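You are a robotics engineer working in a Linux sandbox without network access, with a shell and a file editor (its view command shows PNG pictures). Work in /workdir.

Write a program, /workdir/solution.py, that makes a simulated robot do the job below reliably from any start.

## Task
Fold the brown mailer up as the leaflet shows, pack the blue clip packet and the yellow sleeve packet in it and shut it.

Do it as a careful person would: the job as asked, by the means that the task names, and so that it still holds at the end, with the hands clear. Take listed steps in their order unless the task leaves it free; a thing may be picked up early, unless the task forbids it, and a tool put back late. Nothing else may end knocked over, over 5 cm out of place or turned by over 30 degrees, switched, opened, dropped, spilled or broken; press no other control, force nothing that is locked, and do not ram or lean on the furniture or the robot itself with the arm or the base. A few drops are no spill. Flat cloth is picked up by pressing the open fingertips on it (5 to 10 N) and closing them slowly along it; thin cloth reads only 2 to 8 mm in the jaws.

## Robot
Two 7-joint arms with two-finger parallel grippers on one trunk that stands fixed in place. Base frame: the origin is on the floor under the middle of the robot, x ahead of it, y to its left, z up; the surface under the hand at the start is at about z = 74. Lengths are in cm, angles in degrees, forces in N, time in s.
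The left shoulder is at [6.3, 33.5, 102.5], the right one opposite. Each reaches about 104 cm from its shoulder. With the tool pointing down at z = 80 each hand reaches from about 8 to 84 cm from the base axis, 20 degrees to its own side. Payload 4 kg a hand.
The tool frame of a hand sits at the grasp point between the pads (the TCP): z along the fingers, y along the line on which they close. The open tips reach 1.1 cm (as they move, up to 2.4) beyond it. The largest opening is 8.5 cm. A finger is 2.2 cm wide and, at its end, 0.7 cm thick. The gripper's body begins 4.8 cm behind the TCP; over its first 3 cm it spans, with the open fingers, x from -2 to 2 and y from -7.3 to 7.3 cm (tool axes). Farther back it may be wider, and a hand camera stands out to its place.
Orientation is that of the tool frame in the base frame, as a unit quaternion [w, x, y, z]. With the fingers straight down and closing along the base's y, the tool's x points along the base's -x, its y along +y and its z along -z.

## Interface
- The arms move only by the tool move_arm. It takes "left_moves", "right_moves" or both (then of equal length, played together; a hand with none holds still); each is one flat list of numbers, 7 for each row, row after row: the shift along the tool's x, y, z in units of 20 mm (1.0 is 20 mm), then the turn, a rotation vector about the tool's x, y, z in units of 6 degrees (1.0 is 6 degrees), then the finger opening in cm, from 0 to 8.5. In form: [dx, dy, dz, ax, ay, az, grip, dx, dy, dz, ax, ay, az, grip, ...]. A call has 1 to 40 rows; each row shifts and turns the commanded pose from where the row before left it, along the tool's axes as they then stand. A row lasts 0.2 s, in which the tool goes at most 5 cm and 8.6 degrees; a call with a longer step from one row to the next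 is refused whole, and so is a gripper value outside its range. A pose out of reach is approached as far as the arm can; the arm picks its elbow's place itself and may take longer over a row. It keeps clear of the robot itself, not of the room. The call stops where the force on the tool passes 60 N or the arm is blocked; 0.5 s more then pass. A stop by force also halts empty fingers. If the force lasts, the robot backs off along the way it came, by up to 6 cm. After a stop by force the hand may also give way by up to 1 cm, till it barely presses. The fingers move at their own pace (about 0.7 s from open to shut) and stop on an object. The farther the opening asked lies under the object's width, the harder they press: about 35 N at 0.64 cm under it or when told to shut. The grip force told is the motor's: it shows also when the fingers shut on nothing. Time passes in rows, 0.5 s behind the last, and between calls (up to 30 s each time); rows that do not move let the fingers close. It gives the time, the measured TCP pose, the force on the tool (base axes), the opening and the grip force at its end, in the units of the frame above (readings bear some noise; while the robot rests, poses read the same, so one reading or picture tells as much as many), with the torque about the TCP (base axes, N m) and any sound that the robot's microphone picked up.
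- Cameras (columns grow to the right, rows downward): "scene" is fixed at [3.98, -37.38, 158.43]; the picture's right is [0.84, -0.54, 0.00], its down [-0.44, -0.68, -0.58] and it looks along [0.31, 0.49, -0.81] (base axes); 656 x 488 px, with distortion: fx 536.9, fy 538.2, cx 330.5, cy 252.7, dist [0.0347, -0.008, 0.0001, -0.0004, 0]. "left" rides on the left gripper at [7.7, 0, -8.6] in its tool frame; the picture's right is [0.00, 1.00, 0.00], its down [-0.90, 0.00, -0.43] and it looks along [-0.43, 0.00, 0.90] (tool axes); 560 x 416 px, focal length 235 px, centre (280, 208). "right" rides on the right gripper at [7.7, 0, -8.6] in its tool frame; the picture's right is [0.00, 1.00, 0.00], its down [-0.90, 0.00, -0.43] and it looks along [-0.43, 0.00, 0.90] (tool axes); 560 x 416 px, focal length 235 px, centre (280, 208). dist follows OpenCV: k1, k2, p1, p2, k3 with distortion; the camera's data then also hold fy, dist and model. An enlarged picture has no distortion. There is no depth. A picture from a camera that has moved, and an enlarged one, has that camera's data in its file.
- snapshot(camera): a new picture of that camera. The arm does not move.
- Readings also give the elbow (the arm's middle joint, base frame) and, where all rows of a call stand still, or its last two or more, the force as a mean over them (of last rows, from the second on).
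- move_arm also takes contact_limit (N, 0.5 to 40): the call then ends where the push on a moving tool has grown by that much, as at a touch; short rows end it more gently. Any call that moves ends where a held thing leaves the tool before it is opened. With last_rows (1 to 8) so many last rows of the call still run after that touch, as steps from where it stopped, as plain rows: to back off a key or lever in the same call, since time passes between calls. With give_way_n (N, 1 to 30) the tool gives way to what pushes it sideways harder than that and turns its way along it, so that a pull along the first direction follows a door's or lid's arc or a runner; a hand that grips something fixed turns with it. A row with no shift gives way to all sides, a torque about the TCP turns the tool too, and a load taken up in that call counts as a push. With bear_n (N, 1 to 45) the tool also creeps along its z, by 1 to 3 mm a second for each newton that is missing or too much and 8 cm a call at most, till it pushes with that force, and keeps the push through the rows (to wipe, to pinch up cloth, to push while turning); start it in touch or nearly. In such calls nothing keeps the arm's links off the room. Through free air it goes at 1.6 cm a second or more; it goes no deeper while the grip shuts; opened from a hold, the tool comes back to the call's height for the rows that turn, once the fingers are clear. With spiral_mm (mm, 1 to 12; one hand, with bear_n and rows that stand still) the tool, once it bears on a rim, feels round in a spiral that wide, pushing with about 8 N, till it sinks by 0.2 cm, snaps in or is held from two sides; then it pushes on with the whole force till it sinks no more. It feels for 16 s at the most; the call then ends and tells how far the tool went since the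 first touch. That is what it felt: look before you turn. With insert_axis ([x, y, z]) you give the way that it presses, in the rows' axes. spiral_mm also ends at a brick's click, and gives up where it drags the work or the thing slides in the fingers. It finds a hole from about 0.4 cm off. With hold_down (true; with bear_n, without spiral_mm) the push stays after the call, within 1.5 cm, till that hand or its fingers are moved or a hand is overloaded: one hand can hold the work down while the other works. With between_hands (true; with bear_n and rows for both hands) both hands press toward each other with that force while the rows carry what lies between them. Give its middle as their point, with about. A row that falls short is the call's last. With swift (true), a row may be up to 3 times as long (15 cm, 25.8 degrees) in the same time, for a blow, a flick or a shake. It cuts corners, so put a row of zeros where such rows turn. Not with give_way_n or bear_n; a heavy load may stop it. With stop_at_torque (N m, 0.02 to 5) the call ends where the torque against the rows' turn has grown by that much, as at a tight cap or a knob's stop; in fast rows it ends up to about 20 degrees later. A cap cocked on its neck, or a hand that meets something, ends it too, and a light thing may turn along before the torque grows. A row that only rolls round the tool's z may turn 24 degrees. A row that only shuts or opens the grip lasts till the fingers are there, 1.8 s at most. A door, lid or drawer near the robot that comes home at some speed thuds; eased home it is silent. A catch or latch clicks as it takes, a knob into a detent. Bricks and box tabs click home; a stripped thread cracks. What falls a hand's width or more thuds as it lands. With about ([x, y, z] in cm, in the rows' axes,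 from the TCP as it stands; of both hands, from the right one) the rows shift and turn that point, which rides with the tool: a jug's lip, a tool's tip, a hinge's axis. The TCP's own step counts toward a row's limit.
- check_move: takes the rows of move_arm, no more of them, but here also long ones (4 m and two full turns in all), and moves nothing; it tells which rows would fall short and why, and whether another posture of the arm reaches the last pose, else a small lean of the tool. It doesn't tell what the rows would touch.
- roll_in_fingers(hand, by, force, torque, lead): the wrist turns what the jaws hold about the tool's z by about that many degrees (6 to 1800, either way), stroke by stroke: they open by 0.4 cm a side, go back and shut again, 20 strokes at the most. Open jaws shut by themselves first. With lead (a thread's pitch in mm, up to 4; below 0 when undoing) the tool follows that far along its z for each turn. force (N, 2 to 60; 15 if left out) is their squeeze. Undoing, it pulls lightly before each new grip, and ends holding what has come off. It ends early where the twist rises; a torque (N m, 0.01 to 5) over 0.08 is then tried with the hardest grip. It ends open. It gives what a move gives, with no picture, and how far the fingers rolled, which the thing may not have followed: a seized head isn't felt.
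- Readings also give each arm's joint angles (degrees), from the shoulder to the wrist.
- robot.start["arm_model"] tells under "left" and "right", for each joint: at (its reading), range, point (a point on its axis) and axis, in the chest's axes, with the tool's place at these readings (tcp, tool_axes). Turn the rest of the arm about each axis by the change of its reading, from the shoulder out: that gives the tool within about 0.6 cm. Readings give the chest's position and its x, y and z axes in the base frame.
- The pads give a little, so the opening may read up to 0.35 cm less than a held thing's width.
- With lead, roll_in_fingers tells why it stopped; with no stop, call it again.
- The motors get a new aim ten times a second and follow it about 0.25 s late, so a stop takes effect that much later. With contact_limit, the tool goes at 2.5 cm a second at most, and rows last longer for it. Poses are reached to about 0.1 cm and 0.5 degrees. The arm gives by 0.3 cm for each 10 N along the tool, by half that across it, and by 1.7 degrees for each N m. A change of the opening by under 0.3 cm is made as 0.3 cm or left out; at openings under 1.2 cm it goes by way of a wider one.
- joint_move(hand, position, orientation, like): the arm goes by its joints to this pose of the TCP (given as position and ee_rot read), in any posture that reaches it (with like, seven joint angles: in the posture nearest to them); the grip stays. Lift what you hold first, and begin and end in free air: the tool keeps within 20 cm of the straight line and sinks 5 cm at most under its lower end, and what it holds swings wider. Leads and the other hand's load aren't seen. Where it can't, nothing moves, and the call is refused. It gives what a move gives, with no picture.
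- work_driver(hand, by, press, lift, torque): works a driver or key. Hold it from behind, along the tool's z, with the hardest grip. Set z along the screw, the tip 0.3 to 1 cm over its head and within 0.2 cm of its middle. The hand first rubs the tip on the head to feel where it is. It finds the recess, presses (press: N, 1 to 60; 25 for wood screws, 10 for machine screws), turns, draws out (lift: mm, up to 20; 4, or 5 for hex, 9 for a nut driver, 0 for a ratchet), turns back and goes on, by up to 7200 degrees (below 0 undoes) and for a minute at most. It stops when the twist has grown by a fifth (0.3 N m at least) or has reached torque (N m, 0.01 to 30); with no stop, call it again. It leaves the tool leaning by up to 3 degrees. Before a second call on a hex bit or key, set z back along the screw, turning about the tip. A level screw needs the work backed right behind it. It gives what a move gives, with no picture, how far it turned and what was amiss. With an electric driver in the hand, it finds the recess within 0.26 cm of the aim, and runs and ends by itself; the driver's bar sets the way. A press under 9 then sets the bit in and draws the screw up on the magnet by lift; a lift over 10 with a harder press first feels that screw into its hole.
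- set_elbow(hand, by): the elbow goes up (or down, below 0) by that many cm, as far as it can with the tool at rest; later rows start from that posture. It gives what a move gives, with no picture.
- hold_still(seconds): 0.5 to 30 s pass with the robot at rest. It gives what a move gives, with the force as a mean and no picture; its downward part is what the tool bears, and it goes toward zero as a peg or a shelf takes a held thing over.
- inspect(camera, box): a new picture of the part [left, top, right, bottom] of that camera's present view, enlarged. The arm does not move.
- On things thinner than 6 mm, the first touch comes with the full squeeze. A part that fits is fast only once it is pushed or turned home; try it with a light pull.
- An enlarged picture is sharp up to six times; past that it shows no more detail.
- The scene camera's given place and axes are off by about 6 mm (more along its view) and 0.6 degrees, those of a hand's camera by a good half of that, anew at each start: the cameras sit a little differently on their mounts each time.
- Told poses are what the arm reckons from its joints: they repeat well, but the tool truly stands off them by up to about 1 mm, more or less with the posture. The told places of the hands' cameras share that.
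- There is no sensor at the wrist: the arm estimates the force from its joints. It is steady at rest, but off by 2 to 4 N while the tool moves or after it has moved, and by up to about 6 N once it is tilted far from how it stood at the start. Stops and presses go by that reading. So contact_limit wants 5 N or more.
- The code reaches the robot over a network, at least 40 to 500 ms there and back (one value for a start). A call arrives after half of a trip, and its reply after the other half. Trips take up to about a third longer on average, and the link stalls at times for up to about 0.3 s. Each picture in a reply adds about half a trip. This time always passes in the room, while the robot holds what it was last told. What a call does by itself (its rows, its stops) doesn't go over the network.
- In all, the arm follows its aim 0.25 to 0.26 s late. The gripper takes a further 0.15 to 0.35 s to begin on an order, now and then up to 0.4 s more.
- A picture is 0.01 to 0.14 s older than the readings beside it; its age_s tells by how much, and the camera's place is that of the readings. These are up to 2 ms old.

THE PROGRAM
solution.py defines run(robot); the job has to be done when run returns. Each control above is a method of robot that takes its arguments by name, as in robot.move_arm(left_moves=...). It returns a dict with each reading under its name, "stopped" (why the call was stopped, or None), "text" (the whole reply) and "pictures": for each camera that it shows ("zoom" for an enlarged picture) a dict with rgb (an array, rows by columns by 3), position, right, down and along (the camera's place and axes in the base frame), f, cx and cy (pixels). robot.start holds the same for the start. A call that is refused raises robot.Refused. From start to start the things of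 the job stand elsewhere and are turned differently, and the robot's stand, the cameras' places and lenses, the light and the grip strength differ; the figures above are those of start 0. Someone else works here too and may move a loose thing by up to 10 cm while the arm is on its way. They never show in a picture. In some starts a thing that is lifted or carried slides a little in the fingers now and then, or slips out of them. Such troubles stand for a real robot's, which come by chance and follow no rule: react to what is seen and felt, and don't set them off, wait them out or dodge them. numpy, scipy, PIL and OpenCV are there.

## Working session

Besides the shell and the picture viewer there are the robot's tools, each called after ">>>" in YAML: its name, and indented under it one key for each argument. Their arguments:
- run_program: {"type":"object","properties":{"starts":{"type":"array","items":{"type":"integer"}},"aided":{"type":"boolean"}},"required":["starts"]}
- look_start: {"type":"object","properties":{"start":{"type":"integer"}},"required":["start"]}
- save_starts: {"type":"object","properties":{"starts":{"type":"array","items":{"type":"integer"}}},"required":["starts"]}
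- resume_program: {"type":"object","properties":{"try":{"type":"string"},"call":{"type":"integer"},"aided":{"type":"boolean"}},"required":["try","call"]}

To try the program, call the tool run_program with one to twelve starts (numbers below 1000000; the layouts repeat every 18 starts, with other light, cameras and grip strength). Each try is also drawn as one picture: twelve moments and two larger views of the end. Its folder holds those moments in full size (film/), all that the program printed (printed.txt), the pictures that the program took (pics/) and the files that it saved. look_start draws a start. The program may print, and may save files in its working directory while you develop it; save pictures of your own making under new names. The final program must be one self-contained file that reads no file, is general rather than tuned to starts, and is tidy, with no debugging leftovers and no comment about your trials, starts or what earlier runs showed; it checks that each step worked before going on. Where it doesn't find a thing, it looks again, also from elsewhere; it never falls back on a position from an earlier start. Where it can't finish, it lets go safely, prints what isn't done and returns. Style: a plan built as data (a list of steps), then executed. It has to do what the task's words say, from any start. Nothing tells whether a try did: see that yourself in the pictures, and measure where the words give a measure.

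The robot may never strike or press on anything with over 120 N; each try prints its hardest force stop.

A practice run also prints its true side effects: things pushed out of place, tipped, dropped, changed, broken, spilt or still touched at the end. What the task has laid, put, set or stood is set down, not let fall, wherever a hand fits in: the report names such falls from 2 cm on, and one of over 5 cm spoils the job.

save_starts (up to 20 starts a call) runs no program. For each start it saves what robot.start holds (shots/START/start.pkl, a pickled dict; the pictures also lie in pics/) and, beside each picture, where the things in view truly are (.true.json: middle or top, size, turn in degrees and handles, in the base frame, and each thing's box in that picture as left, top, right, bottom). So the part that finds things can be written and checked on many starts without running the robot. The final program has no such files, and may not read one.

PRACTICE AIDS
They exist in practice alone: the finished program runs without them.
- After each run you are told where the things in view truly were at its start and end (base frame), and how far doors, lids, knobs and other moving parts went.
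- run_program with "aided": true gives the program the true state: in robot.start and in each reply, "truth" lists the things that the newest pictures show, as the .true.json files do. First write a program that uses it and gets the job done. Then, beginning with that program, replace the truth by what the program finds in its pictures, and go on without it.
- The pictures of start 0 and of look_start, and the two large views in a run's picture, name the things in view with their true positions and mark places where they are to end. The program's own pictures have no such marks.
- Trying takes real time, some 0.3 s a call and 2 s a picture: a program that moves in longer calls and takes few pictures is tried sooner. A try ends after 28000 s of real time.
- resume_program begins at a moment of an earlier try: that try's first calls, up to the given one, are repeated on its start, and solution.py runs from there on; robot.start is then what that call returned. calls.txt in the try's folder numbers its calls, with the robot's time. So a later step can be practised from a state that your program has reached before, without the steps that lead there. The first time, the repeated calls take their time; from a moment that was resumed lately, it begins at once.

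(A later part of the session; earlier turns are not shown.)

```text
truly, parts that move: brown mailer lid turns from 90 (shut) to 0 (open) degrees: -0 at the start, -78.1 to 91.5 on the way, 91.5 at the end; brown mailer tuck flap turns from 90 (shut) to 0 (open) degrees: -0 at the start, -0 to 115.1 on the way, 88 at the end; brown mailer right lid wing turns from 90 (shut) to 0 (open) degrees: 0 at the start, 0 to 172 on the way, 101.7 at the end; brown mailer back wall turns from 90 (shut) to 0 (open) degrees: -0 at the start, -0 to 160.4 on the way, 91.1 at the end; brown mailer right back ear turns from 90 (shut) to 0 (open) degrees: 0 at the start, -76 to 160.4 on the way, 89.5 at the end; brown mailer left lid wing turns from 90 (shut) to 0 (open) degrees: 0 at the start, 0 to 172 on the way, 102 at the end; brown mailer left back ear turns from 90 (shut) to 0 (open) degrees: 0 at the start, -76 to 164.6 on the way, 89.5 at the end; brown mailer right outer wall turns from 90 (shut) to 0 (open) degrees: -0 at the start, -0 to 90.5 on the way, 89.5 at the end
The mailer is folded, packed and shut.

start 116: the program ran to its end; ended at 759 s after 342 calls; force stops 0; side effects: none; picture: runs/076_start116/film.png
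truly, at the start (base frame, cm): brown mailer middle [41.0, 20.7, 74.1], turned -60.0 degrees; blue clip packet middle [51.3, -23.7, 76.2], turned -131.0 degrees; brown mailer inside top [41.3, 20.9, 74.3], turned -60.0 degrees; yellow sleeve packet middle [44.5, -17.8, 76.2], turned -131.0 degrees; brown mailer back wall middle [48.0, 24.8, 74.1], turned to -0.0 degrees (shut 90.0, open 0.0); brown mailer left back ear middle [42.5, 34.0, 74.1], turned to 0.0 degrees (shut 90.0, open 0.0); brown mailer lid middle [54.9, 28.8, 74.1], turned to -0.0 degrees (shut 90.0, open 0.0); brown mailer left lid wing middle [49.9, 37.3, 74.1], turned to 0.0 degrees (shut 90.0, open 0.0); brown mailer left outer wall middle [35.1, 30.9, 74.1], turned to -0.0 degrees (shut 90.0, open 0.0); spares work board middle [47.1, -20.1, 74.7], turned -131.0 degrees; brown mailer right back ear middle [53.3, 15.4, 74.1], turned to 0.0 degrees (shut 90.0, open 0.0); brown mailer right lid wing middle [59.8, 20.3, 74.1], turned to 0.0 degrees (shut 90.0, open 0.0); brown mailer left wall top middle [33.4, 33.7, 74.1], turned to -0.0 degrees (shut 90.0, open 0.0); brown mailer tuck flap middle [61.4, 32.6, 74.1], turned to -0.0 degrees (shut 90.0, open 0.0); brown mailer front wall middle [34.0, 16.6, 74.1], turned to 0.0 degrees (shut 90.0, open 0.0); brown mailer right outer wall middle [46.9, 10.5, 74.1], turned to -0.0 degrees (shut 90.0, open 0.0)
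truly, at the end (base frame, cm): brown mailer left wall top middle [41.0, 30.9, 80.0], turned to 94.3 degrees (shut 90.0, open 0.0); brown mailer right wall top middle [42.9, 14.0, 80.0], turned to 91.5 degrees (shut 90.0, open 0.0); brown mailer left outer wall middle [41.0, 31.3, 77.1], turned to 89.6 degrees (shut 90.0, open 0.0); brown mailer left lid wing middle [41.3, 29.8, 77.7], turned to 99.1 degrees (shut 90.0, open 0.0); brown mailer left inner wall middle [41.1, 30.6, 77.1], turned to 84.9 degrees (shut 90.0, open 0.0); brown mailer right outer wall middle [43.0, 13.7, 77.1], turned to 89.5 degrees (shut 90.0, open 0.0); brown mailer right lid wing middle [42.9, 15.2, 77.7], turned to 99.8 degrees (shut 90.0, open 0.0); brown mailer right inner wall middle [42.9, 14.4, 77.2], turned to 87.8 degrees (shut 90.0, open 0.0); brown mailer lid middle [42.0, 22.5, 79.8], turned to 91.5 degrees (shut 90.0, open 0.0); brown mailer front wall middle [36.8, 21.9, 77.1], turned to 89.3 degrees (shut 90.0, open 0.0); brown mailer tuck flap middle [37.1, 21.9, 77.0], turned to 88.1 degrees (shut 90.0, open 0.0); brown mailer back wall middle [47.0, 23.0, 77.1], turned to 91.1 degrees (shut 90.0, open 0.0); spares work board middle [47.1, -20.1, 74.7], turned -131.0 degrees; mailer leaflet middle [78.2, 7.4, 87.3], turned -95.0 degrees; orange work t-shirt middle [60.4, 70.9, 78.0], its own corners (two of the hem, then the upper outer ends) [[60.6, 82.6, 74.7], [61.5, 69.0, 74.1], [49.7, 80.7, 74.5], [67.0, 78.7, 74.1]], the middle of its top edge [58.4, 58.0, 75.0], 13% lying open
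truly, parts that move: brown mailer back wall turns from 90 (shut) to 0 (open) degrees: -0 at the start, -0 to 160.6 on the way, 91.1 at the end; brown mailer left back ear turns from 90 (shut) to 0 (open) degrees: 0 at the start, -76.6 to 166.3 on the way, 89.7 at the end; brown mailer lid turns from 90 (shut) to 0 (open) degrees: -0 at the start, -77.8 to 91.5 on the way, 91.5 at the end; brown mailer left lid wing turns from 90 (shut) to 0 (open) degrees: 0 at the start, 0 to 167.3 on the way, 99.1 at the end; brown mailer left outer wall turns from 90 (shut) to 0 (open) degrees: -0 at the start, -0 to 90.6 on the way, 89.6 at the end; brown mailer right back ear turns from 90 (shut) to 0 (open) degrees: 0 at the start, -76.6 to 161.4 on the way, 89.5 at the end; brown mailer right lid wing turns from 90 (shut) to 0 (open) degrees: 0 at the start, 0 to 168.6 on the way, 99.8 at the end; brown mailer left wall top turns from 90 (shut) to 0 (open) degrees: -0 at the start, -0.1 to 98.6 on the way, 94.3 at the end
Could not pack the yellow packet this time: something is in the way of the yellow packet
The mailer is folded, packed and shut.

start 118: the program ran to its end; ended at 736 s after 344 calls; force stops 0; side effects: none; picture: runs/076_start118/film.png
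truly, at the start (base frame, cm): brown mailer middle [39.0, 18.7, 74.1], turned -91.0 degrees; blue clip packet middle [45.9, -17.6, 76.2], turned -109.0 degrees; brown mailer inside top [39.4, 18.6, 74.3], turned -91.0 degrees; yellow sleeve packet middle [37.4, -14.7, 76.2], turned -109.0 degrees; spares work board middle [40.7, -15.8, 74.7], turned -109.0 degrees; brown mailer left lid wing middle [55.2, 28.3, 74.1], turned to 0.0 degrees (shut 90.0, open 0.0); brown mailer left back ear middle [47.1, 29.3, 74.1], turned to 0.0 degrees (shut 90.0, open 0.0); brown mailer lid middle [55.1, 18.4, 74.1], turned to -0.0 degrees (shut 90.0, open 0.0); brown mailer left outer wall middle [39.2, 30.5, 74.1], turned to -0.0 degrees (shut 90.0, open 0.0); brown mailer left wall top middle [39.2, 33.7, 74.1], turned to -0.0 degrees (shut 90.0, open 0.0); brown mailer back wall middle [47.2, 18.5, 74.1], turned to -0.0 degrees (shut 90.0, open 0.0); brown mailer left inner wall middle [39.3, 36.9, 74.1], turned to -0.0 degrees (shut 90.0, open 0.0); brown mailer tuck flap middle [62.6, 18.3, 74.1], turned to -0.0 degrees (shut 90.0, open 0.0); brown mailer right inner wall middle [38.8, 0.4, 74.1], turned to -0.0 degrees (shut 90.0, open 0.0); brown mailer right wall top middle [38.8, 3.6, 74.1], turned to -0.0 degrees (shut 90.0, open 0.0); brown mailer left front ear middle [31.2, 29.5, 74.1], turned to -0.0 degrees (shut 90.0, open 0.0)
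truly, at the end (base frame, cm): brown mailer left wall top middle [42.1, 29.0, 80.0], turned to 94.0 degrees (shut 90.0, open 0.0); brown mailer right wall top middle [44.5, 12.1, 80.0], turned to 91.1 degrees (shut 90.0, open 0.0); brown mailer left outer wall middle [42.1, 29.3, 77.1], turned to 89.6 degrees (shut 90.0, open 0.0); brown mailer left lid wing middle [42.4, 27.7, 77.7], turned to 101.9 degrees (shut 90.0, open 0.0); brown mailer left inner wall middle [42.2, 28.6, 77.1], turned to 85.3 degrees (shut 90.0, open 0.0); brown mailer right outer wall middle [44.5, 11.7, 77.1], turned to 89.5 degrees (shut 90.0, open 0.0); brown mailer right lid wing middle [44.4, 13.3, 77.7], turned to 101.9 degrees (shut 90.0, open 0.0); brown mailer right inner wall middle [44.4, 12.5, 77.2], turned to 88.2 degrees (shut 90.0, open 0.0); brown mailer lid middle [43.3, 20.5, 79.8], turned to 91.4 degrees (shut 90.0, open 0.0); brown mailer front wall middle [38.1, 19.8, 77.1], turned to 89.3 degrees (shut 90.0, open 0.0); brown mailer tuck flap middle [38.4, 19.8, 77.0], turned to 88.2 degrees (shut 90.0, open 0.0); brown mailer back wall middle [48.3, 21.2, 77.1], turned to 91.1 degrees (shut 90.0, open 0.0); mailer leaflet middle [75.7, 7.6, 87.3], turned -96.0 degrees; spares work board middle [40.7, -15.8, 74.7], turned -109.0 degrees
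truly, parts that move: brown mailer left lid wing turns from 90 (shut) to 0 (open) degrees: 0 at the start, 0 to 172 on the way, 101.9 at the end; brown mailer left back ear turns from 90 (shut) to 0 (open) degrees: 0 at the start, -76.7 to 166.3 on the way, 90 at the end; brown mailer lid turns from 90 (shut) to 0 (open) degrees: -0 at the start, -77.5 to 91.4 on the way, 91.4 at the end; brown mailer left outer wall turns from 90 (shut) to 0 (open) degrees: -0 at the start, -0 to 90.5 on the way, 89.6 at the end; brown mailer left wall top turns from 90 (shut) to 0 (open) degrees: -0 at the start, -0 to 98.9 on the way, 94 at the end; brown mailer back wall turns from 90 (shut) to 0 (open) degrees: -0 at the start, -0 to 160.7 on the way, 91.1 at the end; brown mailer left inner wall turns from 90 (shut) to 0 (open) degrees: -0 at the start, -0.2 to 107 on the way, 85.3 at the end; brown mailer tuck flap turns from 90 (shut) to 0 (open) degrees: -0 at the start, -0 to 115.8 on the way, 88.2 at the end
The mailer is folded, packed and shut.

start 119: the program ran to its end; ended at 725 s after 341 calls; force stops 0; side effects: none; picture: runs/076_start119/film.png
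truly, at the start (base frame, cm): brown mailer middle [47.0, 21.4, 74.1], turned -93.0 degrees; blue clip packet middle [58.3, -5.3, 76.2], turned -61.0 degrees; brown mailer inside top [47.4, 21.3, 74.3], turned -93.0 degrees; yellow sleeve packet middle [50.5, -9.6, 76.2], turned -61.0 degrees; brown mailer left back ear middle [55.6, 31.6, 74.1], turned to 0.0 degrees (shut 90.0, open 0.0); brown mailer left outer wall middle [47.7, 33.1, 74.1], turned to -0.0 degrees (shut 90.0, open 0.0); brown mailer left wall top middle [47.9, 36.4, 74.1], turned to -0.0 degrees (shut 90.0, open 0.0); brown mailer left inner wall middle [48.1, 39.6, 74.1], turned to -0.0 degrees (shut 90.0, open 0.0); brown mailer left lid wing middle [63.6, 30.2, 74.1], turned to 0.0 degrees (shut 90.0, open 0.0); spares work board middle [53.5, -7.9, 74.7], turned -61.0 degrees; brown mailer back wall middle [55.1, 20.9, 74.1], turned to -0.0 degrees (shut 90.0, open 0.0); brown mailer right inner wall middle [45.9, 3.1, 74.1], turned to -0.0 degrees (shut 90.0, open 0.0); brown mailer left front ear middle [39.7, 32.5, 74.1], turned to -0.0 degrees (shut 90.0, open 0.0); brown mailer right wall top middle [46.1, 6.3, 74.1], turned to -0.0 degrees (shut 90.0, open 0.0); brown mailer lid middle [63.0, 20.4, 74.1], turned to -0.0 degrees (shut 90.0, open 0.0); brown mailer right outer wall middle [46.3, 9.6, 74.1], turned to -0.0 degrees (shut 90.0, open 0.0)
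truly, at the end (base frame, cm): brown mailer left wall top middle [44.4, 26.6, 80.0], turned to 93.8 degrees (shut 90.0, open 0.0); brown mailer right wall top middle [46.1, 9.6, 80.0], turned to 91.5 degrees (shut 90.0, open 0.0); brown mailer left outer wall middle [44.3, 26.9, 77.1], turned to 89.6 degrees (shut 90.0, open 0.0); brown mailer left lid wing middle [44.6, 25.3, 77.7], turned to 102.2 degrees (shut 90.0, open 0.0); brown mailer left inner wall middle [44.4, 26.2, 77.1], turned to 85.5 degrees (shut 90.0, open 0.0); brown mailer right lid wing middle [46.1, 10.8, 77.7], turned to 99.2 degrees (shut 90.0, open 0.0); brown mailer right outer wall middle [46.1, 9.3, 77.1], turned to 89.5 degrees (shut 90.0, open 0.0); brown mailer right inner wall middle [46.1, 10.0, 77.2], turned to 87.8 degrees (shut 90.0, open 0.0); brown mailer lid middle [45.3, 18.1, 79.8], turned to 91.4 degrees (shut 90.0, open 0.0); spares work board middle [53.5, -7.9, 74.7], turned -61.0 degrees; brown mailer front wall middle [40.1, 17.6, 77.1], turned to 89.3 degrees (shut 90.0, open 0.0); brown mailer tuck flap middle [40.4, 17.6, 77.0], turned to 88.2 degrees (shut 90.0, open 0.0); brown mailer back wall middle [50.3, 18.6, 77.1], turned to 91.1 degrees (shut 90.0, open 0.0); mailer leaflet middle [82.8, 10.4, 87.3], turned -97.0 degrees
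truly, parts that move: brown mailer left back ear turns from 90 (shut) to 0 (open) degrees: 0 at the start, -76.5 to 166.3 on the way, 90 at the end; brown mailer left outer wall turns from 90 (shut) to 0 (open) degrees: -0 at the start, -0 to 90.6 on the way, 89.6 at the end; brown mailer left wall top turns from 90 (shut) to 0 (open) degrees: -0 at the start, -0 to 98.5 on the way, 93.8 at the end; brown mailer left inner wall turns from 90 (shut) to 0 (open) degrees: -0 at the start, -0.2 to 108 on the way, 85.5 at the end; brown mailer left lid wing turns from 90 (shut) to 0 (open) degrees: 0 at the start, 0 to 172 on the way, 102.2 at the end; brown mailer back wall turns from 90 (shut) to 0 (open) degrees: -0 at the start, -0 to 160.6 on the way, 91.1 at the end; brown mailer right inner wall turns from 90 (shut) to 0 (open) degrees: -0 at the start, -0.1 to 109.9 on the way, 87.8 at the end; brown mailer left front ear turns from 90 (shut) to 0 (open) degrees: -0 at the start, -47.5 to 163.4 on the way, 90 at the end
The mailer is folded, packed and shut.

start 121: the program ran to its end; ended at 671 s after 332 calls; force stops 0; side effects: none; picture: runs/076_start121/film.png
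truly, at the start (base frame, cm): brown mailer middle [46.1, 16.7, 74.1], turned -70.0 degrees; blue clip packet middle [46.8, -24.0, 76.2], turned -123.0 degrees; brown mailer inside top [46.5, 16.8, 74.3], turned -70.0 degrees; yellow sleeve packet middle [39.2, -19.1, 76.2], turned -123.0 degrees; spares work board middle [42.2, -21.0, 74.7], turned -123.0 degrees; brown mailer right inner wall middle [52.3, -0.6, 74.1], turned to -0.0 degrees (shut 90.0, open 0.0); brown mailer right wall top middle [51.2, 2.5, 74.1], turned to -0.0 degrees (shut 90.0, open 0.0); brown mailer right outer wall middle [50.1, 5.5, 74.1], turned to -0.0 degrees (shut 90.0, open 0.0); brown mailer right front ear middle [42.3, 3.9, 74.1], turned to -0.0 degrees (shut 90.0, open 0.0); brown mailer front wall middle [38.5, 13.9, 74.1], turned to 0.0 degrees (shut 90.0, open 0.0); brown mailer back wall middle [53.8, 19.4, 74.1], turned to -0.0 degrees (shut 90.0, open 0.0); brown mailer left front ear middle [35.0, 24.1, 74.1], turned to -0.0 degrees (shut 90.0, open 0.0); brown mailer left outer wall middle [42.2, 27.8, 74.1], turned to -0.0 degrees (shut 90.0, open 0.0); brown mailer right back ear middle [57.2, 9.2, 74.1], turned to 0.0 degrees (shut 90.0, open 0.0); brown mailer left wall top middle [41.1, 30.9, 74.1], turned to -0.0 degrees (shut 90.0, open 0.0); brown mailer left back ear middle [50.0, 29.5, 74.1], turned to 0.0 degrees (shut 90.0, open 0.0)
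truly, at the end (base frame, cm): brown mailer left wall top middle [47.0, 24.5, 80.0], turned to 93.8 degrees (shut 90.0, open 0.0); brown mailer right wall top middle [48.9, 7.6, 80.0], turned to 91.5 degrees (shut 90.0, open 0.0); brown mailer left outer wall middle [47.0, 24.9, 77.1], turned to 89.6 degrees (shut 90.0, open 0.0); brown mailer left lid wing middle [47.3, 23.3, 77.7], turned to 102.2 degrees (shut 90.0, open 0.0); brown mailer left inner wall middle [47.1, 24.2, 77.1], turned to 85.5 degrees (shut 90.0, open 0.0); brown mailer right outer wall middle [49.0, 7.3, 77.1], turned to 89.5 degrees (shut 90.0, open 0.0); brown mailer right lid wing middle [48.9, 8.8, 77.7], turned to 99.9 degrees (shut 90.0, open 0.0); brown mailer right inner wall middle [48.9, 8.0, 77.2], turned to 87.8 degrees (shut 90.0, open 0.0); brown mailer lid middle [48.0, 16.1, 79.8], turned to 91.5 degrees (shut 90.0, open 0.0); brown mailer front wall middle [42.8, 15.5, 77.1], turned to 89.3 degrees (shut 90.0, open 0.0); brown mailer tuck flap middle [43.1, 15.5, 77.0], turned to 88.1 degrees (shut 90.0, open 0.0); brown mailer back wall middle [53.1, 16.6, 77.1], turned to 91.1 degrees (shut 90.0, open 0.0); spares work board middle [42.2, -21.0, 74.7], turned -123.0 degrees; mailer leaflet middle [83.2, 17.7, 87.3], turned -97.0 degrees
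truly, parts that move: brown mailer right inner wall turns from 90 (shut) to 0 (open) degrees: -0 at the start, -0.2 to 109.8 on the way, 87.8 at the end; brown mailer right wall top turns from 90 (shut) to 0 (open) degrees: -0 at the start, -0.1 to 98.6 on the way, 91.5 at the end; brown mailer right outer wall turns from 90 (shut) to 0 (open) degrees: -0 at the start, -0 to 90.5 on the way, 89.5 at the end; brown mailer right front ear turns from 90 (shut) to 0 (open) degrees: -0 at the start, -53.1 to 162.9 on the way, 89.4 at the end; brown mailer front wall turns from 90 (shut) to 0 (open) degrees: 0 at the start, 0 to 153.4 on the way, 89.3 at the end; brown mailer back wall turns from 90 (shut) to 0 (open) degrees: -0 at the start, -0 to 160.4 on the way, 91.1 at the end; brown mailer left front ear turns from 90 (shut) to 0 (open) degrees: -0 at the start, -53.1 to 164.3 on the way, 90 at the end; brown mailer left outer wall turns from 90 (shut) to 0 (open) degrees: -0 at the start, -0 to 90.6 on the way, 89.6 at the end
The mailer is folded, packed and shut.

start 125: the program ran to its end; ended at 706 s after 356 calls; force stops 0; side effects: none; picture: runs/076_start125/film.png
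truly, at the start (base frame, cm): brown mailer middle [32.4, 18.3, 74.1], turned -119.0 degrees; blue clip packet middle [39.9, -20.6, 76.2], turned 78.0 degrees; brown mailer inside top [32.7, 18.1, 74.3], turned -119.0 degrees; yellow sleeve packet middle [48.7, -22.5, 76.2], turned 78.0 degrees; spares work board middle [45.3, -21.8, 74.7], turned 78.0 degrees; mailer leaflet middle [74.6, -2.6, 87.3], turned -93.0 degrees; brown mailer right lid wing middle [41.6, 1.8, 74.1], turned to 0.0 degrees (shut 90.0, open 0.0); brown mailer back wall middle [39.5, 14.3, 74.1], turned to -0.0 degrees (shut 90.0, open 0.0); brown mailer left back ear middle [44.6, 23.8, 74.1], turned to 0.0 degrees (shut 90.0, open 0.0); brown mailer lid middle [46.4, 10.4, 74.1], turned to -0.0 degrees (shut 90.0, open 0.0); brown mailer left lid wing middle [51.2, 19.0, 74.1], turned to 0.0 degrees (shut 90.0, open 0.0); brown mailer tuck flap middle [53.0, 6.7, 74.1], turned to -0.0 degrees (shut 90.0, open 0.0); brown mailer left outer wall middle [38.2, 28.6, 74.1], turned to -0.0 degrees (shut 90.0, open 0.0); brown mailer left wall top middle [39.8, 31.4, 74.1], turned to -0.0 degrees (shut 90.0, open 0.0); brown mailer right back ear middle [34.1, 5.0, 74.1], turned to 0.0 degrees (shut 90.0, open 0.0); brown mailer left inner wall middle [41.3, 34.2, 74.1], turned to -0.0 degrees (shut 90.0, open 0.0)
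truly, at the end (base frame, cm): brown mailer left wall top middle [39.2, 32.8, 80.0], turned to 94.4 degrees (shut 90.0, open 0.0); brown mailer right wall top middle [41.1, 15.9, 80.0], turned to 91.7 degrees (shut 90.0, open 0.0); brown mailer left outer wall middle [39.2, 33.1, 77.1], turned to 89.6 degrees (shut 90.0, open 0.0); brown mailer left lid wing middle [39.5, 31.6, 77.7], turned to 100.3 degrees (shut 90.0, open 0.0); brown mailer left inner wall middle [39.3, 32.4, 77.1], turned to 84.9 degrees (shut 90.0, open 0.0); brown mailer right outer wall middle [41.1, 15.5, 77.1], turned to 89.5 degrees (shut 90.0, open 0.0); brown mailer right lid wing middle [41.1, 17.1, 77.7], turned to 99.3 degrees (shut 90.0, open 0.0); brown mailer right inner wall middle [41.0, 16.3, 77.2], turned to 87.6 degrees (shut 90.0, open 0.0); brown mailer lid middle [40.2, 24.4, 79.8], turned to 91.5 degrees (shut 90.0, open 0.0); brown mailer front wall middle [35.0, 23.8, 77.1], turned to 89.3 degrees (shut 90.0, open 0.0); brown mailer tuck flap middle [35.3, 23.8, 77.0], turned to 88.1 degrees (shut 90.0, open 0.0); brown mailer back wall middle [45.2, 24.9, 77.1], turned to 91.1 degrees (shut 90.0, open 0.0); mailer leaflet middle [74.6, -2.6, 87.3], turned -93.0 degrees; spares work board middle [45.3, -21.8, 74.7], turned 78.0 degrees; orange work t-shirt middle [60.4, 65.8, 78.0], its own corners (two of the hem, then the upper outer ends) [[60.7, 77.6, 74.7], [61.5, 64.0, 74.1], [49.7, 75.7, 74.5], [67.0, 73.7, 74.1]], the middle of its top edge [58.4, 52.9, 75.0], 13% lying open
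truly, parts that move: brown mailer right lid wing turns from 90 (shut) to 0 (open) degrees: 0 at the start, 0 to 167.9 on the way, 99.3 at the end; brown mailer back wall turns from 90 (shut) to 0 (open) degrees: -0 at the start, -0 to 160.7 on the way, 91.1 at the end; brown mailer left back ear turns from 90 (shut) to 0 (open) degrees: 0 at the start, -76.9 to 164.5 on the way, 89.7 at the end; brown mailer lid turns from 90 (shut) to 0 (open) degrees: -0 at the start, -78 to 91.5 on the way, 91.5 at the end; brown mailer left lid wing turns from 90 (shut) to 0 (open) degrees: 0 at the start, 0 to 169.6 on the way, 100.3 at the end; brown mailer tuck flap turns from 90 (shut) to 0 (open) degrees: -0 at the start, -0 to 116 on the way, 88.1 at the end; brown mailer left outer wall turns from 90 (shut) to 0 (open) degrees: -0 at the start, -0 to 90.6 on the way, 89.6 at the end; brown mailer left wall top turns from 90 (shut) to 0 (open) degrees: -0 at the start, -0 to 99 on the way, 94.4 at the end
Could not pack the blue packet this time: the right hand lost what it held
The mailer is folded, packed and shut.

start 127: the program ran to its end; ended at 703 s after 368 calls; force stops 1, the hardest at 60 N; side effects: none; picture: runs/076_start127/film.png
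truly, at the start (base frame, cm): brown mailer middle [39.3, 21.2, 74.1], turned -100.0 degrees; blue clip packet middle [48.3, -18.6, 76.2], turned 65.0 degrees; brown mailer inside top [39.7, 21.1, 74.3], turned -100.0 degrees; yellow sleeve packet middle [56.5, -22.4, 76.2], turned 65.0 degrees; spares work board middle [53.3, -20.9, 74.7], turned 65.0 degrees; brown mailer back wall middle [47.3, 19.8, 74.1], turned to -0.0 degrees (shut 90.0, open 0.0); brown mailer left back ear middle [49.0, 30.4, 74.1], turned to 0.0 degrees (shut 90.0, open 0.0); brown mailer lid middle [55.1, 18.4, 74.1], turned to -0.0 degrees (shut 90.0, open 0.0); brown mailer left lid wing middle [56.8, 28.0, 74.1], turned to 0.0 degrees (shut 90.0, open 0.0); brown mailer left outer wall middle [41.4, 32.8, 74.1], turned to -0.0 degrees (shut 90.0, open 0.0); brown mailer right back ear middle [45.2, 9.2, 74.1], turned to 0.0 degrees (shut 90.0, open 0.0); brown mailer left wall top middle [41.9, 36.0, 74.1], turned to -0.0 degrees (shut 90.0, open 0.0); brown mailer tuck flap middle [62.5, 17.0, 74.1], turned to -0.0 degrees (shut 90.0, open 0.0); brown mailer right lid wing middle [53.4, 8.7, 74.1], turned to 0.0 degrees (shut 90.0, open 0.0); brown mailer left inner wall middle [42.5, 39.2, 74.1], turned to -0.0 degrees (shut 90.0, open 0.0); brown mailer front wall middle [31.3, 22.6, 74.1], turned to 0.0 degrees (shut 90.0, open 0.0)
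truly, at the end (base frame, cm): brown mailer left wall top middle [41.6, 28.9, 80.0], turned to 94.2 degrees (shut 90.0, open 0.0); brown mailer right wall top middle [43.9, 12.0, 80.0], turned to 91.1 degrees (shut 90.0, open 0.0); brown mailer left outer wall middle [41.5, 29.2, 77.1], turned to 89.6 degrees (shut 90.0, open 0.0); brown mailer left lid wing middle [41.9, 27.7, 77.7], turned to 101.7 degrees (shut 90.0, open 0.0); brown mailer left inner wall middle [41.6, 28.5, 77.1], turned to 85.1 degrees (shut 90.0, open 0.0); brown mailer right outer wall middle [43.9, 11.7, 77.1], turned to 89.5 degrees (shut 90.0, open 0.0); brown mailer right lid wing middle [43.8, 13.3, 77.7], turned to 102.3 degrees (shut 90.0, open 0.0); brown mailer right inner wall middle [43.9, 12.4, 77.2], turned to 88.2 degrees (shut 90.0, open 0.0); brown mailer lid middle [42.8, 20.5, 79.8], turned to 91.4 degrees (shut 90.0, open 0.0); brown mailer front wall middle [37.6, 19.7, 77.1], turned to 89.3 degrees (shut 90.0, open 0.0); brown mailer tuck flap middle [37.9, 19.8, 77.0], turned to 88.1 degrees (shut 90.0, open 0.0); brown mailer back wall middle [47.8, 21.1, 77.1], turned to 91.1 degrees (shut 90.0, open 0.0); spares work board middle [53.3, -20.9, 74.7], turned 65.0 degrees; mailer leaflet middle [80.6, 16.5, 87.3], turned -81.0 degrees
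truly, parts that move: brown mailer back wall turns from 90 (shut) to 0 (open) degrees: -0 at the start, -0 to 160.6 on the way, 91.1 at the end; brown mailer left back ear turns from 90 (shut) to 0 (open) degrees: 0 at the start, -76.5 to 165.7 on the way, 89.4 at the end; brown mailer lid turns from 90 (shut) to 0 (open) degrees: -0 at the start, -78 to 91.4 on the way, 91.4 at the end; brown mailer left lid wing turns from 90 (shut) to 0 (open) degrees: 0 at the start, 0 to 172 on the way, 101.7 at the end; brown mailer left outer wall turns from 90 (shut) to 0 (open) degrees: -0 at the start, -0 to 90.6 on the way, 89.6 at the end; brown mailer right back ear turns from 90 (shut) to 0 (open) degrees: 0 at the start, -76.5 to 162.3 on the way, 89.5 at the end; brown mailer left wall top turns from 90 (shut) to 0 (open) degrees: -0 at the start, -0 to 99 on the way, 94.2 at the end; brown mailer tuck flap turns from 90 (shut) to 0 (open) degrees: -0 at the start, -0 to 114 on the way, 88.1 at the end
Could not make room for the front wall this time: the right hand stopped: stopped in row 5 (right hand): the force on the tool passed its limit at 60 N (the readings are from after the stop); the commanded pose is now the measured one
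Could not pack the yellow packet this time: the right hand lost what it held
The mailer is folded, packed and shut.

start 130: the program ran to its end; ended at 648 s after 332 calls; force stops 0; side effects: none; picture: runs/076_start130/film.png
truly, at the start (base frame, cm): brown mailer middle [40.6, 23.0, 74.1], turned -54.0 degrees; blue clip packet middle [48.3, -16.5, 76.2], turned 6.0 degrees; brown mailer inside top [40.9, 23.3, 74.3], turned -54.0 degrees; yellow sleeve packet middle [49.2, -25.4, 76.2], turned 6.0 degrees; spares work board middle [48.9, -21.9, 74.7], turned 6.0 degrees; brown mailer back wall middle [47.1, 27.8, 74.1], turned to -0.0 degrees (shut 90.0, open 0.0); brown mailer left back ear middle [40.6, 36.4, 74.1], turned to 0.0 degrees (shut 90.0, open 0.0); brown mailer lid middle [53.5, 32.5, 74.1], turned to -0.0 degrees (shut 90.0, open 0.0); brown mailer left lid wing middle [47.7, 40.4, 74.1], turned to 0.0 degrees (shut 90.0, open 0.0); brown mailer left outer wall middle [33.6, 32.5, 74.1], turned to -0.0 degrees (shut 90.0, open 0.0); brown mailer right back ear middle [53.3, 19.0, 74.1], turned to 0.0 degrees (shut 90.0, open 0.0); brown mailer left wall top middle [31.6, 35.2, 74.1], turned to -0.0 degrees (shut 90.0, open 0.0); brown mailer right lid wing middle [59.3, 24.5, 74.1], turned to 0.0 degrees (shut 90.0, open 0.0); brown mailer tuck flap middle [59.6, 37.0, 74.1], turned to -0.0 degrees (shut 90.0, open 0.0); brown mailer right inner wall middle [51.3, 8.3, 74.1], turned to -0.0 degrees (shut 90.0, open 0.0); brown mailer front wall middle [34.0, 18.3, 74.1], turned to 0.0 degrees (shut 90.0, open 0.0)
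truly, at the end (base frame, cm): brown mailer left wall top middle [41.2, 30.8, 80.0], turned to 94.1 degrees (shut 90.0, open 0.0); brown mailer right wall top middle [42.9, 13.8, 80.0], turned to 91.5 degrees (shut 90.0, open 0.0); brown mailer left outer wall middle [41.2, 31.1, 77.1], turned to 89.6 degrees (shut 90.0, open 0.0); brown mailer left lid wing middle [41.5, 29.6, 77.7], turned to 99.3 degrees (shut 90.0, open 0.0); brown mailer left inner wall middle [41.3, 30.4, 77.1], turned to 85.2 degrees (shut 90.0, open 0.0); brown mailer right outer wall middle [42.9, 13.5, 77.1], turned to 89.5 degrees (shut 90.0, open 0.0); brown mailer right lid wing middle [42.9, 15.0, 77.7], turned to 99.7 degrees (shut 90.0, open 0.0); brown mailer right inner wall middle [42.9, 14.2, 77.2], turned to 87.8 degrees (shut 90.0, open 0.0); brown mailer lid middle [42.1, 22.3, 79.8], turned to 91.4 degrees (shut 90.0, open 0.0); brown mailer front wall middle [36.9, 21.8, 77.1], turned to 89.3 degrees (shut 90.0, open 0.0); brown mailer tuck flap middle [37.2, 21.8, 77.0], turned to 88.1 degrees (shut 90.0, open 0.0); brown mailer back wall middle [47.1, 22.8, 77.1], turned to 91.1 degrees (shut 90.0, open 0.0); spares work board middle [48.9, -21.9, 74.7], turned 6.0 degrees; mailer leaflet middle [81.2, 13.6, 87.3], turned -93.0 degrees
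truly, parts that move: brown mailer back wall turns from 90 (shut) to 0 (open) degrees: -0 at the start, -0 to 160.7 on the way, 91.1 at the end; brown mailer left back ear turns from 90 (shut) to 0 (open) degrees: 0 at the start, -76.8 to 166.3 on the way, 90 at the end; brown mailer lid turns from 90 (shut) to 0 (open) degrees: -0 at the start, -77.7 to 91.5 on the way, 91.4 at the end; brown mailer left lid wing turns from 90 (shut) to 0 (open) degrees: 0 at the start, 0 to 168 on the way, 99.3 at the end; brown mailer left outer wall turns from 90 (shut) to 0 (open) degrees: -0 at the start, -0 to 90.6 on the way, 89.6 at the end; brown mailer right back ear turns from 90 (shut) to 0 (open) degrees: 0 at the start, -76.8 to 162 on the way, 89.5 at the end; brown mailer left wall top turns from 90 (shut) to 0 (open) degrees: -0 at the start, -0 to 99.3 on the way, 94.1 at the end; brown mailer right lid wing turns from 90 (shut) to 0 (open) degrees: 0 at the start, 0 to 168.5 on the way, 99.7 at the end
The mailer is folded, packed and shut.

start 133: the program ran to its end; ended at 738 s after 350 calls; force stops 0; side effects: none; picture: runs/076_start133/film.png
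truly, at the start (base frame, cm): brown mailer middle [58.8, 17.3, 74.1], turned -118.0 degrees; blue clip packet middle [68.1, -14.1, 76.2], turned -30.0 degrees; brown mailer inside top [59.1, 17.1, 74.3], turned -118.0 degrees; yellow sleeve packet middle [63.6, -21.9, 76.2], turned -30.0 degrees; spares work board middle [65.4, -18.8, 74.7], turned -30.0 degrees; brown mailer front wall middle [51.7, 21.1, 74.1], turned to 0.0 degrees (shut 90.0, open 0.0); brown mailer right front ear middle [46.7, 11.6, 74.1], turned to -0.0 degrees (shut 90.0, open 0.0); brown mailer left front ear middle [56.9, 30.5, 74.1], turned to -0.0 degrees (shut 90.0, open 0.0); brown mailer right outer wall middle [53.2, 6.9, 74.1], turned to -0.0 degrees (shut 90.0, open 0.0); brown mailer right wall top middle [51.6, 4.0, 74.1], turned to -0.0 degrees (shut 90.0, open 0.0); brown mailer left outer wall middle [64.4, 27.6, 74.1], turned to -0.0 degrees (shut 90.0, open 0.0); brown mailer back wall middle [65.9, 13.4, 74.1], turned to -0.0 degrees (shut 90.0, open 0.0); brown mailer right inner wall middle [50.1, 1.2, 74.1], turned to -0.0 degrees (shut 90.0, open 0.0); brown mailer right back ear middle [60.7, 4.0, 74.1], turned to 0.0 degrees (shut 90.0, open 0.0); brown mailer left wall top middle [65.9, 30.5, 74.1], turned to -0.0 degrees (shut 90.0, open 0.0); brown mailer left back ear middle [70.9, 22.9, 74.1], turned to 0.0 degrees (shut 90.0, open 0.0)
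truly, at the end (base frame, cm): brown mailer left wall top middle [54.9, 22.8, 80.0], turned to 94.0 degrees (shut 90.0, open 0.0); brown mailer right wall top middle [54.2, 5.8, 80.0], turned to 91.6 degrees (shut 90.0, open 0.0); brown mailer left outer wall middle [54.9, 23.2, 77.1], turned to 89.6 degrees (shut 90.0, open 0.0); brown mailer left lid wing middle [54.9, 21.5, 77.7], turned to 102.2 degrees (shut 90.0, open 0.0); brown mailer left inner wall middle [54.9, 22.4, 77.1], turned to 85.3 degrees (shut 90.0, open 0.0); brown mailer right outer wall middle [54.2, 5.5, 77.1], turned to 89.5 degrees (shut 90.0, open 0.0); brown mailer right lid wing middle [54.3, 7.0, 77.7], turned to 100.2 degrees (shut 90.0, open 0.0); brown mailer right inner wall middle [54.2, 6.2, 77.2], turned to 87.7 degrees (shut 90.0, open 0.0); brown mailer lid middle [54.6, 14.3, 79.8], turned to 91.4 degrees (shut 90.0, open 0.0); brown mailer front wall middle [49.3, 14.5, 77.1], turned to 89.3 degrees (shut 90.0, open 0.0); brown mailer tuck flap middle [49.6, 14.5, 77.0], turned to 88.2 degrees (shut 90.0, open 0.0); brown mailer back wall middle [59.6, 14.1, 77.1], turned to 91.1 degrees (shut 90.0, open 0.0); spares work board middle [65.4, -18.8, 74.7], turned -30.0 degrees
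truly, parts that move: brown mailer front wall turns from 90 (shut) to 0 (open) degrees: 0 at the start, 0 to 152.5 on the way, 89.3 at the end; brown mailer right front ear turns from 90 (shut) to 0 (open) degrees: -0 at the start, -50 to 161.3 on the way, 89.4 at the end; brown mailer left front ear turns from 90 (shut) to 0 (open) degrees: -0 at the start, -50 to 159.8 on the way, 89.9 at the end; brown mailer right outer wall turns from 90 (shut) to 0 (open) degrees: -0 at the start, -0 to 90.5 on the way, 89.5 at the end; brown mailer right wall top turns from 90 (shut) to 0 (open) degrees: -0 at the start, -0.1 to 98.1 on the way, 91.6 at the end; brown mailer left outer wall turns from 90 (shut) to 0 (open) degrees: -0 at the start, -0 to 90.5 on the way, 89.6 at the end; brown mailer back wall turns from 90 (shut) to 0 (open) degrees: -0 at the start, -0 to 160.4 on the way, 91.1 at the end; brown mailer right inner wall turns from 90 (shut) to 0 (open) degrees: -0 at the start, -0.2 to 109 on the way, 87.7 at the end
The mailer is folded, packed and shut.

start 140: the program ran to its end; ended at 682 s after 345 calls; force stops 0; side effects: none; picture: runs/076_start140/film.png
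truly, at the start (base frame, cm): brown mailer middle [48.2, 8.9, 74.1], turned -110.0 degrees; blue clip packet middle [51.6, -21.6, 76.2], turned 59.0 degrees; brown mailer inside top [48.6, 8.8, 74.3], turned -110.0 degrees; yellow sleeve packet middle [59.3, -26.3, 76.2], turned 59.0 degrees; brown mailer left outer wall middle [52.2, 20.0, 74.1], turned to -0.0 degrees (shut 90.0, open 0.0); brown mailer left back ear middle [59.4, 16.3, 74.1], turned to 0.0 degrees (shut 90.0, open 0.0); brown mailer left wall top middle [53.4, 23.1, 74.1], turned to -0.0 degrees (shut 90.0, open 0.0); brown mailer back wall middle [55.8, 6.2, 74.1], turned to -0.0 degrees (shut 90.0, open 0.0); brown mailer left front ear middle [44.4, 21.8, 74.1], turned to -0.0 degrees (shut 90.0, open 0.0); brown mailer left inner wall middle [54.5, 26.1, 74.1], turned to -0.0 degrees (shut 90.0, open 0.0); brown mailer front wall middle [40.6, 11.7, 74.1], turned to 0.0 degrees (shut 90.0, open 0.0); spares work board middle [56.3, -24.5, 74.7], turned 59.0 degrees; brown mailer left lid wing middle [66.7, 12.7, 74.1], turned to 0.0 degrees (shut 90.0, open 0.0); brown mailer lid middle [63.3, 3.4, 74.1], turned to -0.0 degrees (shut 90.0, open 0.0); brown mailer right back ear middle [52.0, -3.9, 74.1], turned to 0.0 degrees (shut 90.0, open 0.0); brown mailer right outer wall middle [44.1, -2.1, 74.1], turned to -0.0 degrees (shut 90.0, open 0.0)
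truly, at the end (base frame, cm): brown mailer left wall top middle [44.2, 25.0, 80.0], turned to 94.1 degrees (shut 90.0, open 0.0); brown mailer right wall top middle [46.1, 8.1, 80.0], turned to 91.5 degrees (shut 90.0, open 0.0); brown mailer left outer wall middle [44.2, 25.3, 77.1], turned to 89.6 degrees (shut 90.0, open 0.0); brown mailer left lid wing middle [44.5, 23.8, 77.7], turned to 102.1 degrees (shut 90.0, open 0.0); brown mailer left inner wall middle [44.3, 24.6, 77.1], turned to 85.2 degrees (shut 90.0, open 0.0); brown mailer right outer wall middle [46.2, 7.7, 77.1], turned to 89.5 degrees (shut 90.0, open 0.0); brown mailer right lid wing middle [46.1, 9.2, 77.7], turned to 99.1 degrees (shut 90.0, open 0.0); brown mailer right inner wall middle [46.1, 8.4, 77.2], turned to 87.8 degrees (shut 90.0, open 0.0); brown mailer lid middle [45.2, 16.5, 79.8], turned to 91.4 degrees (shut 90.0, open 0.0); brown mailer front wall middle [40.0, 16.0, 77.1], turned to 89.3 degrees (shut 90.0, open 0.0); brown mailer tuck flap middle [40.3, 16.0, 77.0], turned to 88.1 degrees (shut 90.0, open 0.0); brown mailer back wall middle [50.2, 17.1, 77.1], turned to 91.1 degrees (shut 90.0, open 0.0); spares work board middle [56.3, -24.5, 74.7], turned 59.0 degrees; mailer leaflet middle [87.9, -0.4, 87.3], turned -96.0 degrees
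truly, parts that move: brown mailer left outer wall turns from 90 (shut) to 0 (open) degrees: -0 at the start, -0 to 90.6 on the way, 89.6 at the end; brown mailer left back ear turns from 90 (shut) to 0 (open) degrees: 0 at the start, -76.3 to 163.9 on the way, 89.4 at the end; brown mailer left wall top turns from 90 (shut) to 0 (open) degrees: -0 at the start, -0 to 98.8 on the way, 94.1 at the end; brown mailer back wall turns from 90 (shut) to 0 (open) degrees: -0 at the start, -0 to 160.5 on the way, 91.1 at the end; brown mailer left front ear turns from 90 (shut) to 0 (open) degrees: -0 at the start, -52 to 165.5 on the way, 90 at the end; brown mailer left inner wall turns from 90 (shut) to 0 (open) degrees: -0 at the start, -0.1 to 108.6 on the way, 85.2 at the end; brown mailer front wall turns from 90 (shut) to 0 (open) degrees: 0 at the start, 0 to 153.1 on the way, 89.3 at the end; brown mailer left lid wing turns from 90 (shut) to 0 (open) degrees: 0 at the start, 0 to 172 on the way, 102.1 at the end
Could not pack the yellow packet this time: the right hand lost what it held
The mailer is folded, packed and shut.
```

```bash
cd /workdir && ls runs | tail -15 && ls runs/076_start127 && wc -l solution.py && cat runs/076_start127/printed.txt | head -40 && grep -n -i "force" runs/076_start127/calls.txt | head -20
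```

```text
075_start96
075_start97
075_start99
076_start108
076_start111
076_start116
076_start118
076_start119
076_start121
076_start122
076_start125
076_start127
076_start130
076_start133
076_start140
calls.txt
film
film.png
pics
printed.txt
solution.py
1853 solution.py
Could not make room for the front wall this time: the right hand stopped: stopped in row 5 (right hand): the force on the tool passed its limit at 60 N (the readings are from after the stop); the commanded pose is now the measured one
Could not pack the yellow packet this time: the right hand lost what it held
The mailer is folded, packed and shut.
```

View /workdir/runs/076_start127/film.png

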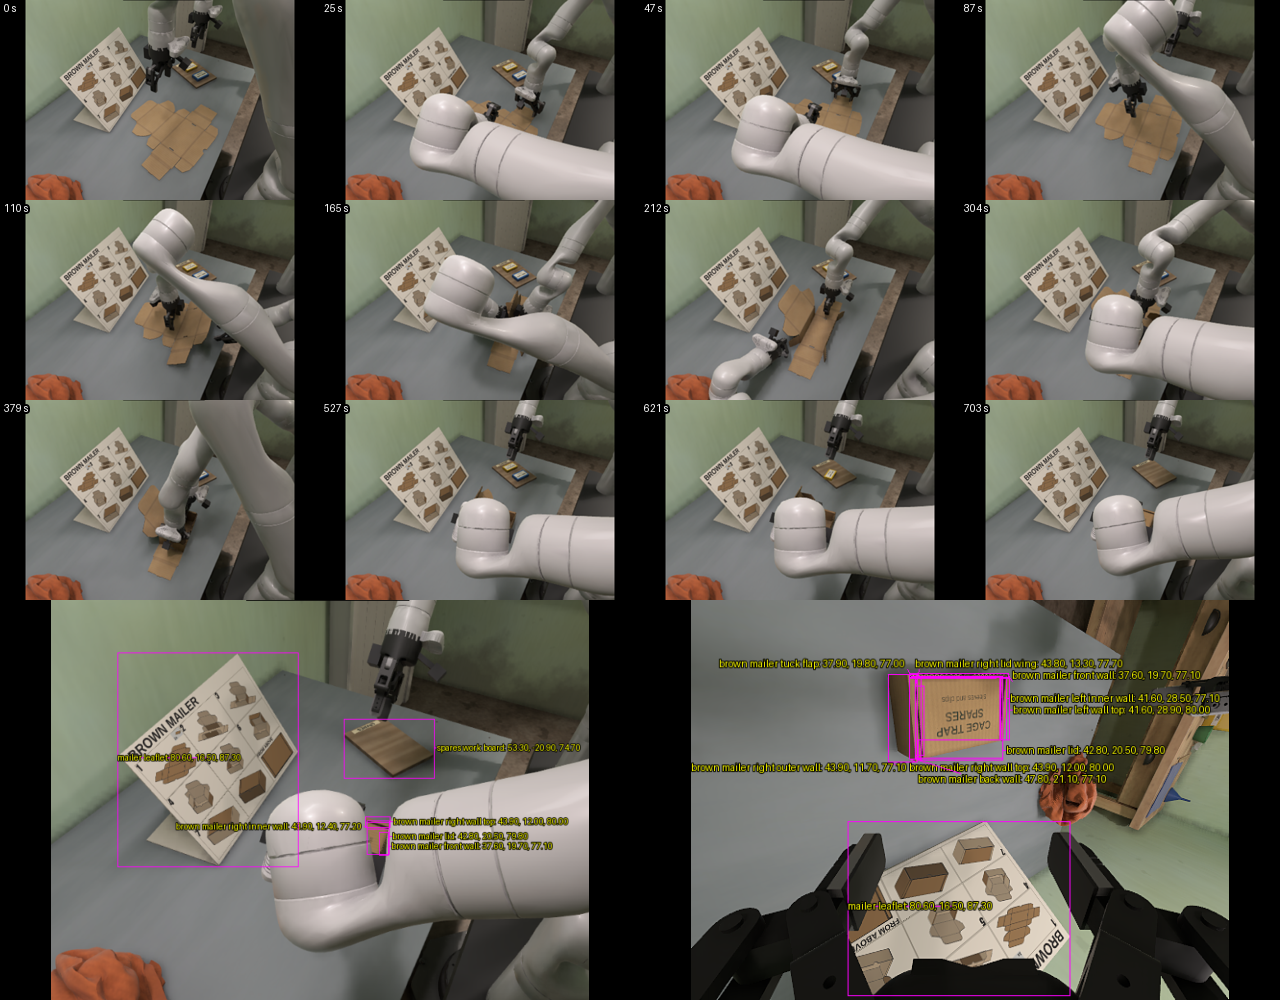

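```bash
cd /workdir && head -40 runs/076_start127/calls.txt | cut -c1-260; ls runs/076_start127/film runs/076_start127/pics | head -60
```

```text
1 0.1 s snapshot
2 8.7 s joint_move
3 11.7 s joint_move
4 12.7 s move_arm
5 13.7 s move_arm
6 13.7 s snapshot
7 13.9 s snapshot
8 14.2 s snapshot
9 14.3 s snapshot
10 14.6 s snapshot
11 16.9 s move_arm
12 17.0 s snapshot
13 19.4 s move_arm
14 19.5 s snapshot
15 19.6 s snapshot
16 23.6 s move_arm
17 23.6 s snapshot
18 24.7 s move_arm
19 26.4 s move_arm
20 26.4 s snapshot
21 27.9 s move_arm
22 28.9 s move_arm
23 30.7 s move_arm
24 33.5 s move_arm
25 36.7 s move_arm
26 36.7 s snapshot
27 36.9 s snapshot
28 40.7 s move_arm
29 40.8 s snapshot
30 41.8 s move_arm
31 43.5 s move_arm
32 43.6 s snapshot
33 44.9 s move_arm
34 46.9 s move_arm
35 48.0 s move_arm
36 51.0 s move_arm
37 52.1 s move_arm
38 52.2 s snapshot
39 52.4 s snapshot
40 56.3 s move_arm
runs/076_start127/film:
00_0s.png
01_25s.png
02_47s.png
03_87s.png
04_110s.png
05_165s.png
06_212s.png
07_304s.png
08_379s.png
09_527s.png
10_621s.png
11_703s.png

runs/076_start127/pics:
000_left.json
000_left.png
000_right.json
000_right.png
000_scene.json
000_scene.png
001_scene.json
001_scene.png
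007_left.json
007_left.png
009_right.json
009_right.png
010_left.json
010_left.png
011_right.json
011_right.png
012_scene.json
012_scene.png
014_right.json
014_right.png
016_left.json
016_left.png
017_right.json
017_right.png
020_left.json
020_left.png
024_left.json
024_left.png
032_left.json
032_left.png
033_right.json
033_right.png
035_left.json
035_left.png
039_left.json
039_left.png
047_left.json
047_left.png
048_right.json
048_right.png
050_left.json
050_left.png
056_left.json
056_left.png
060_right.json
```

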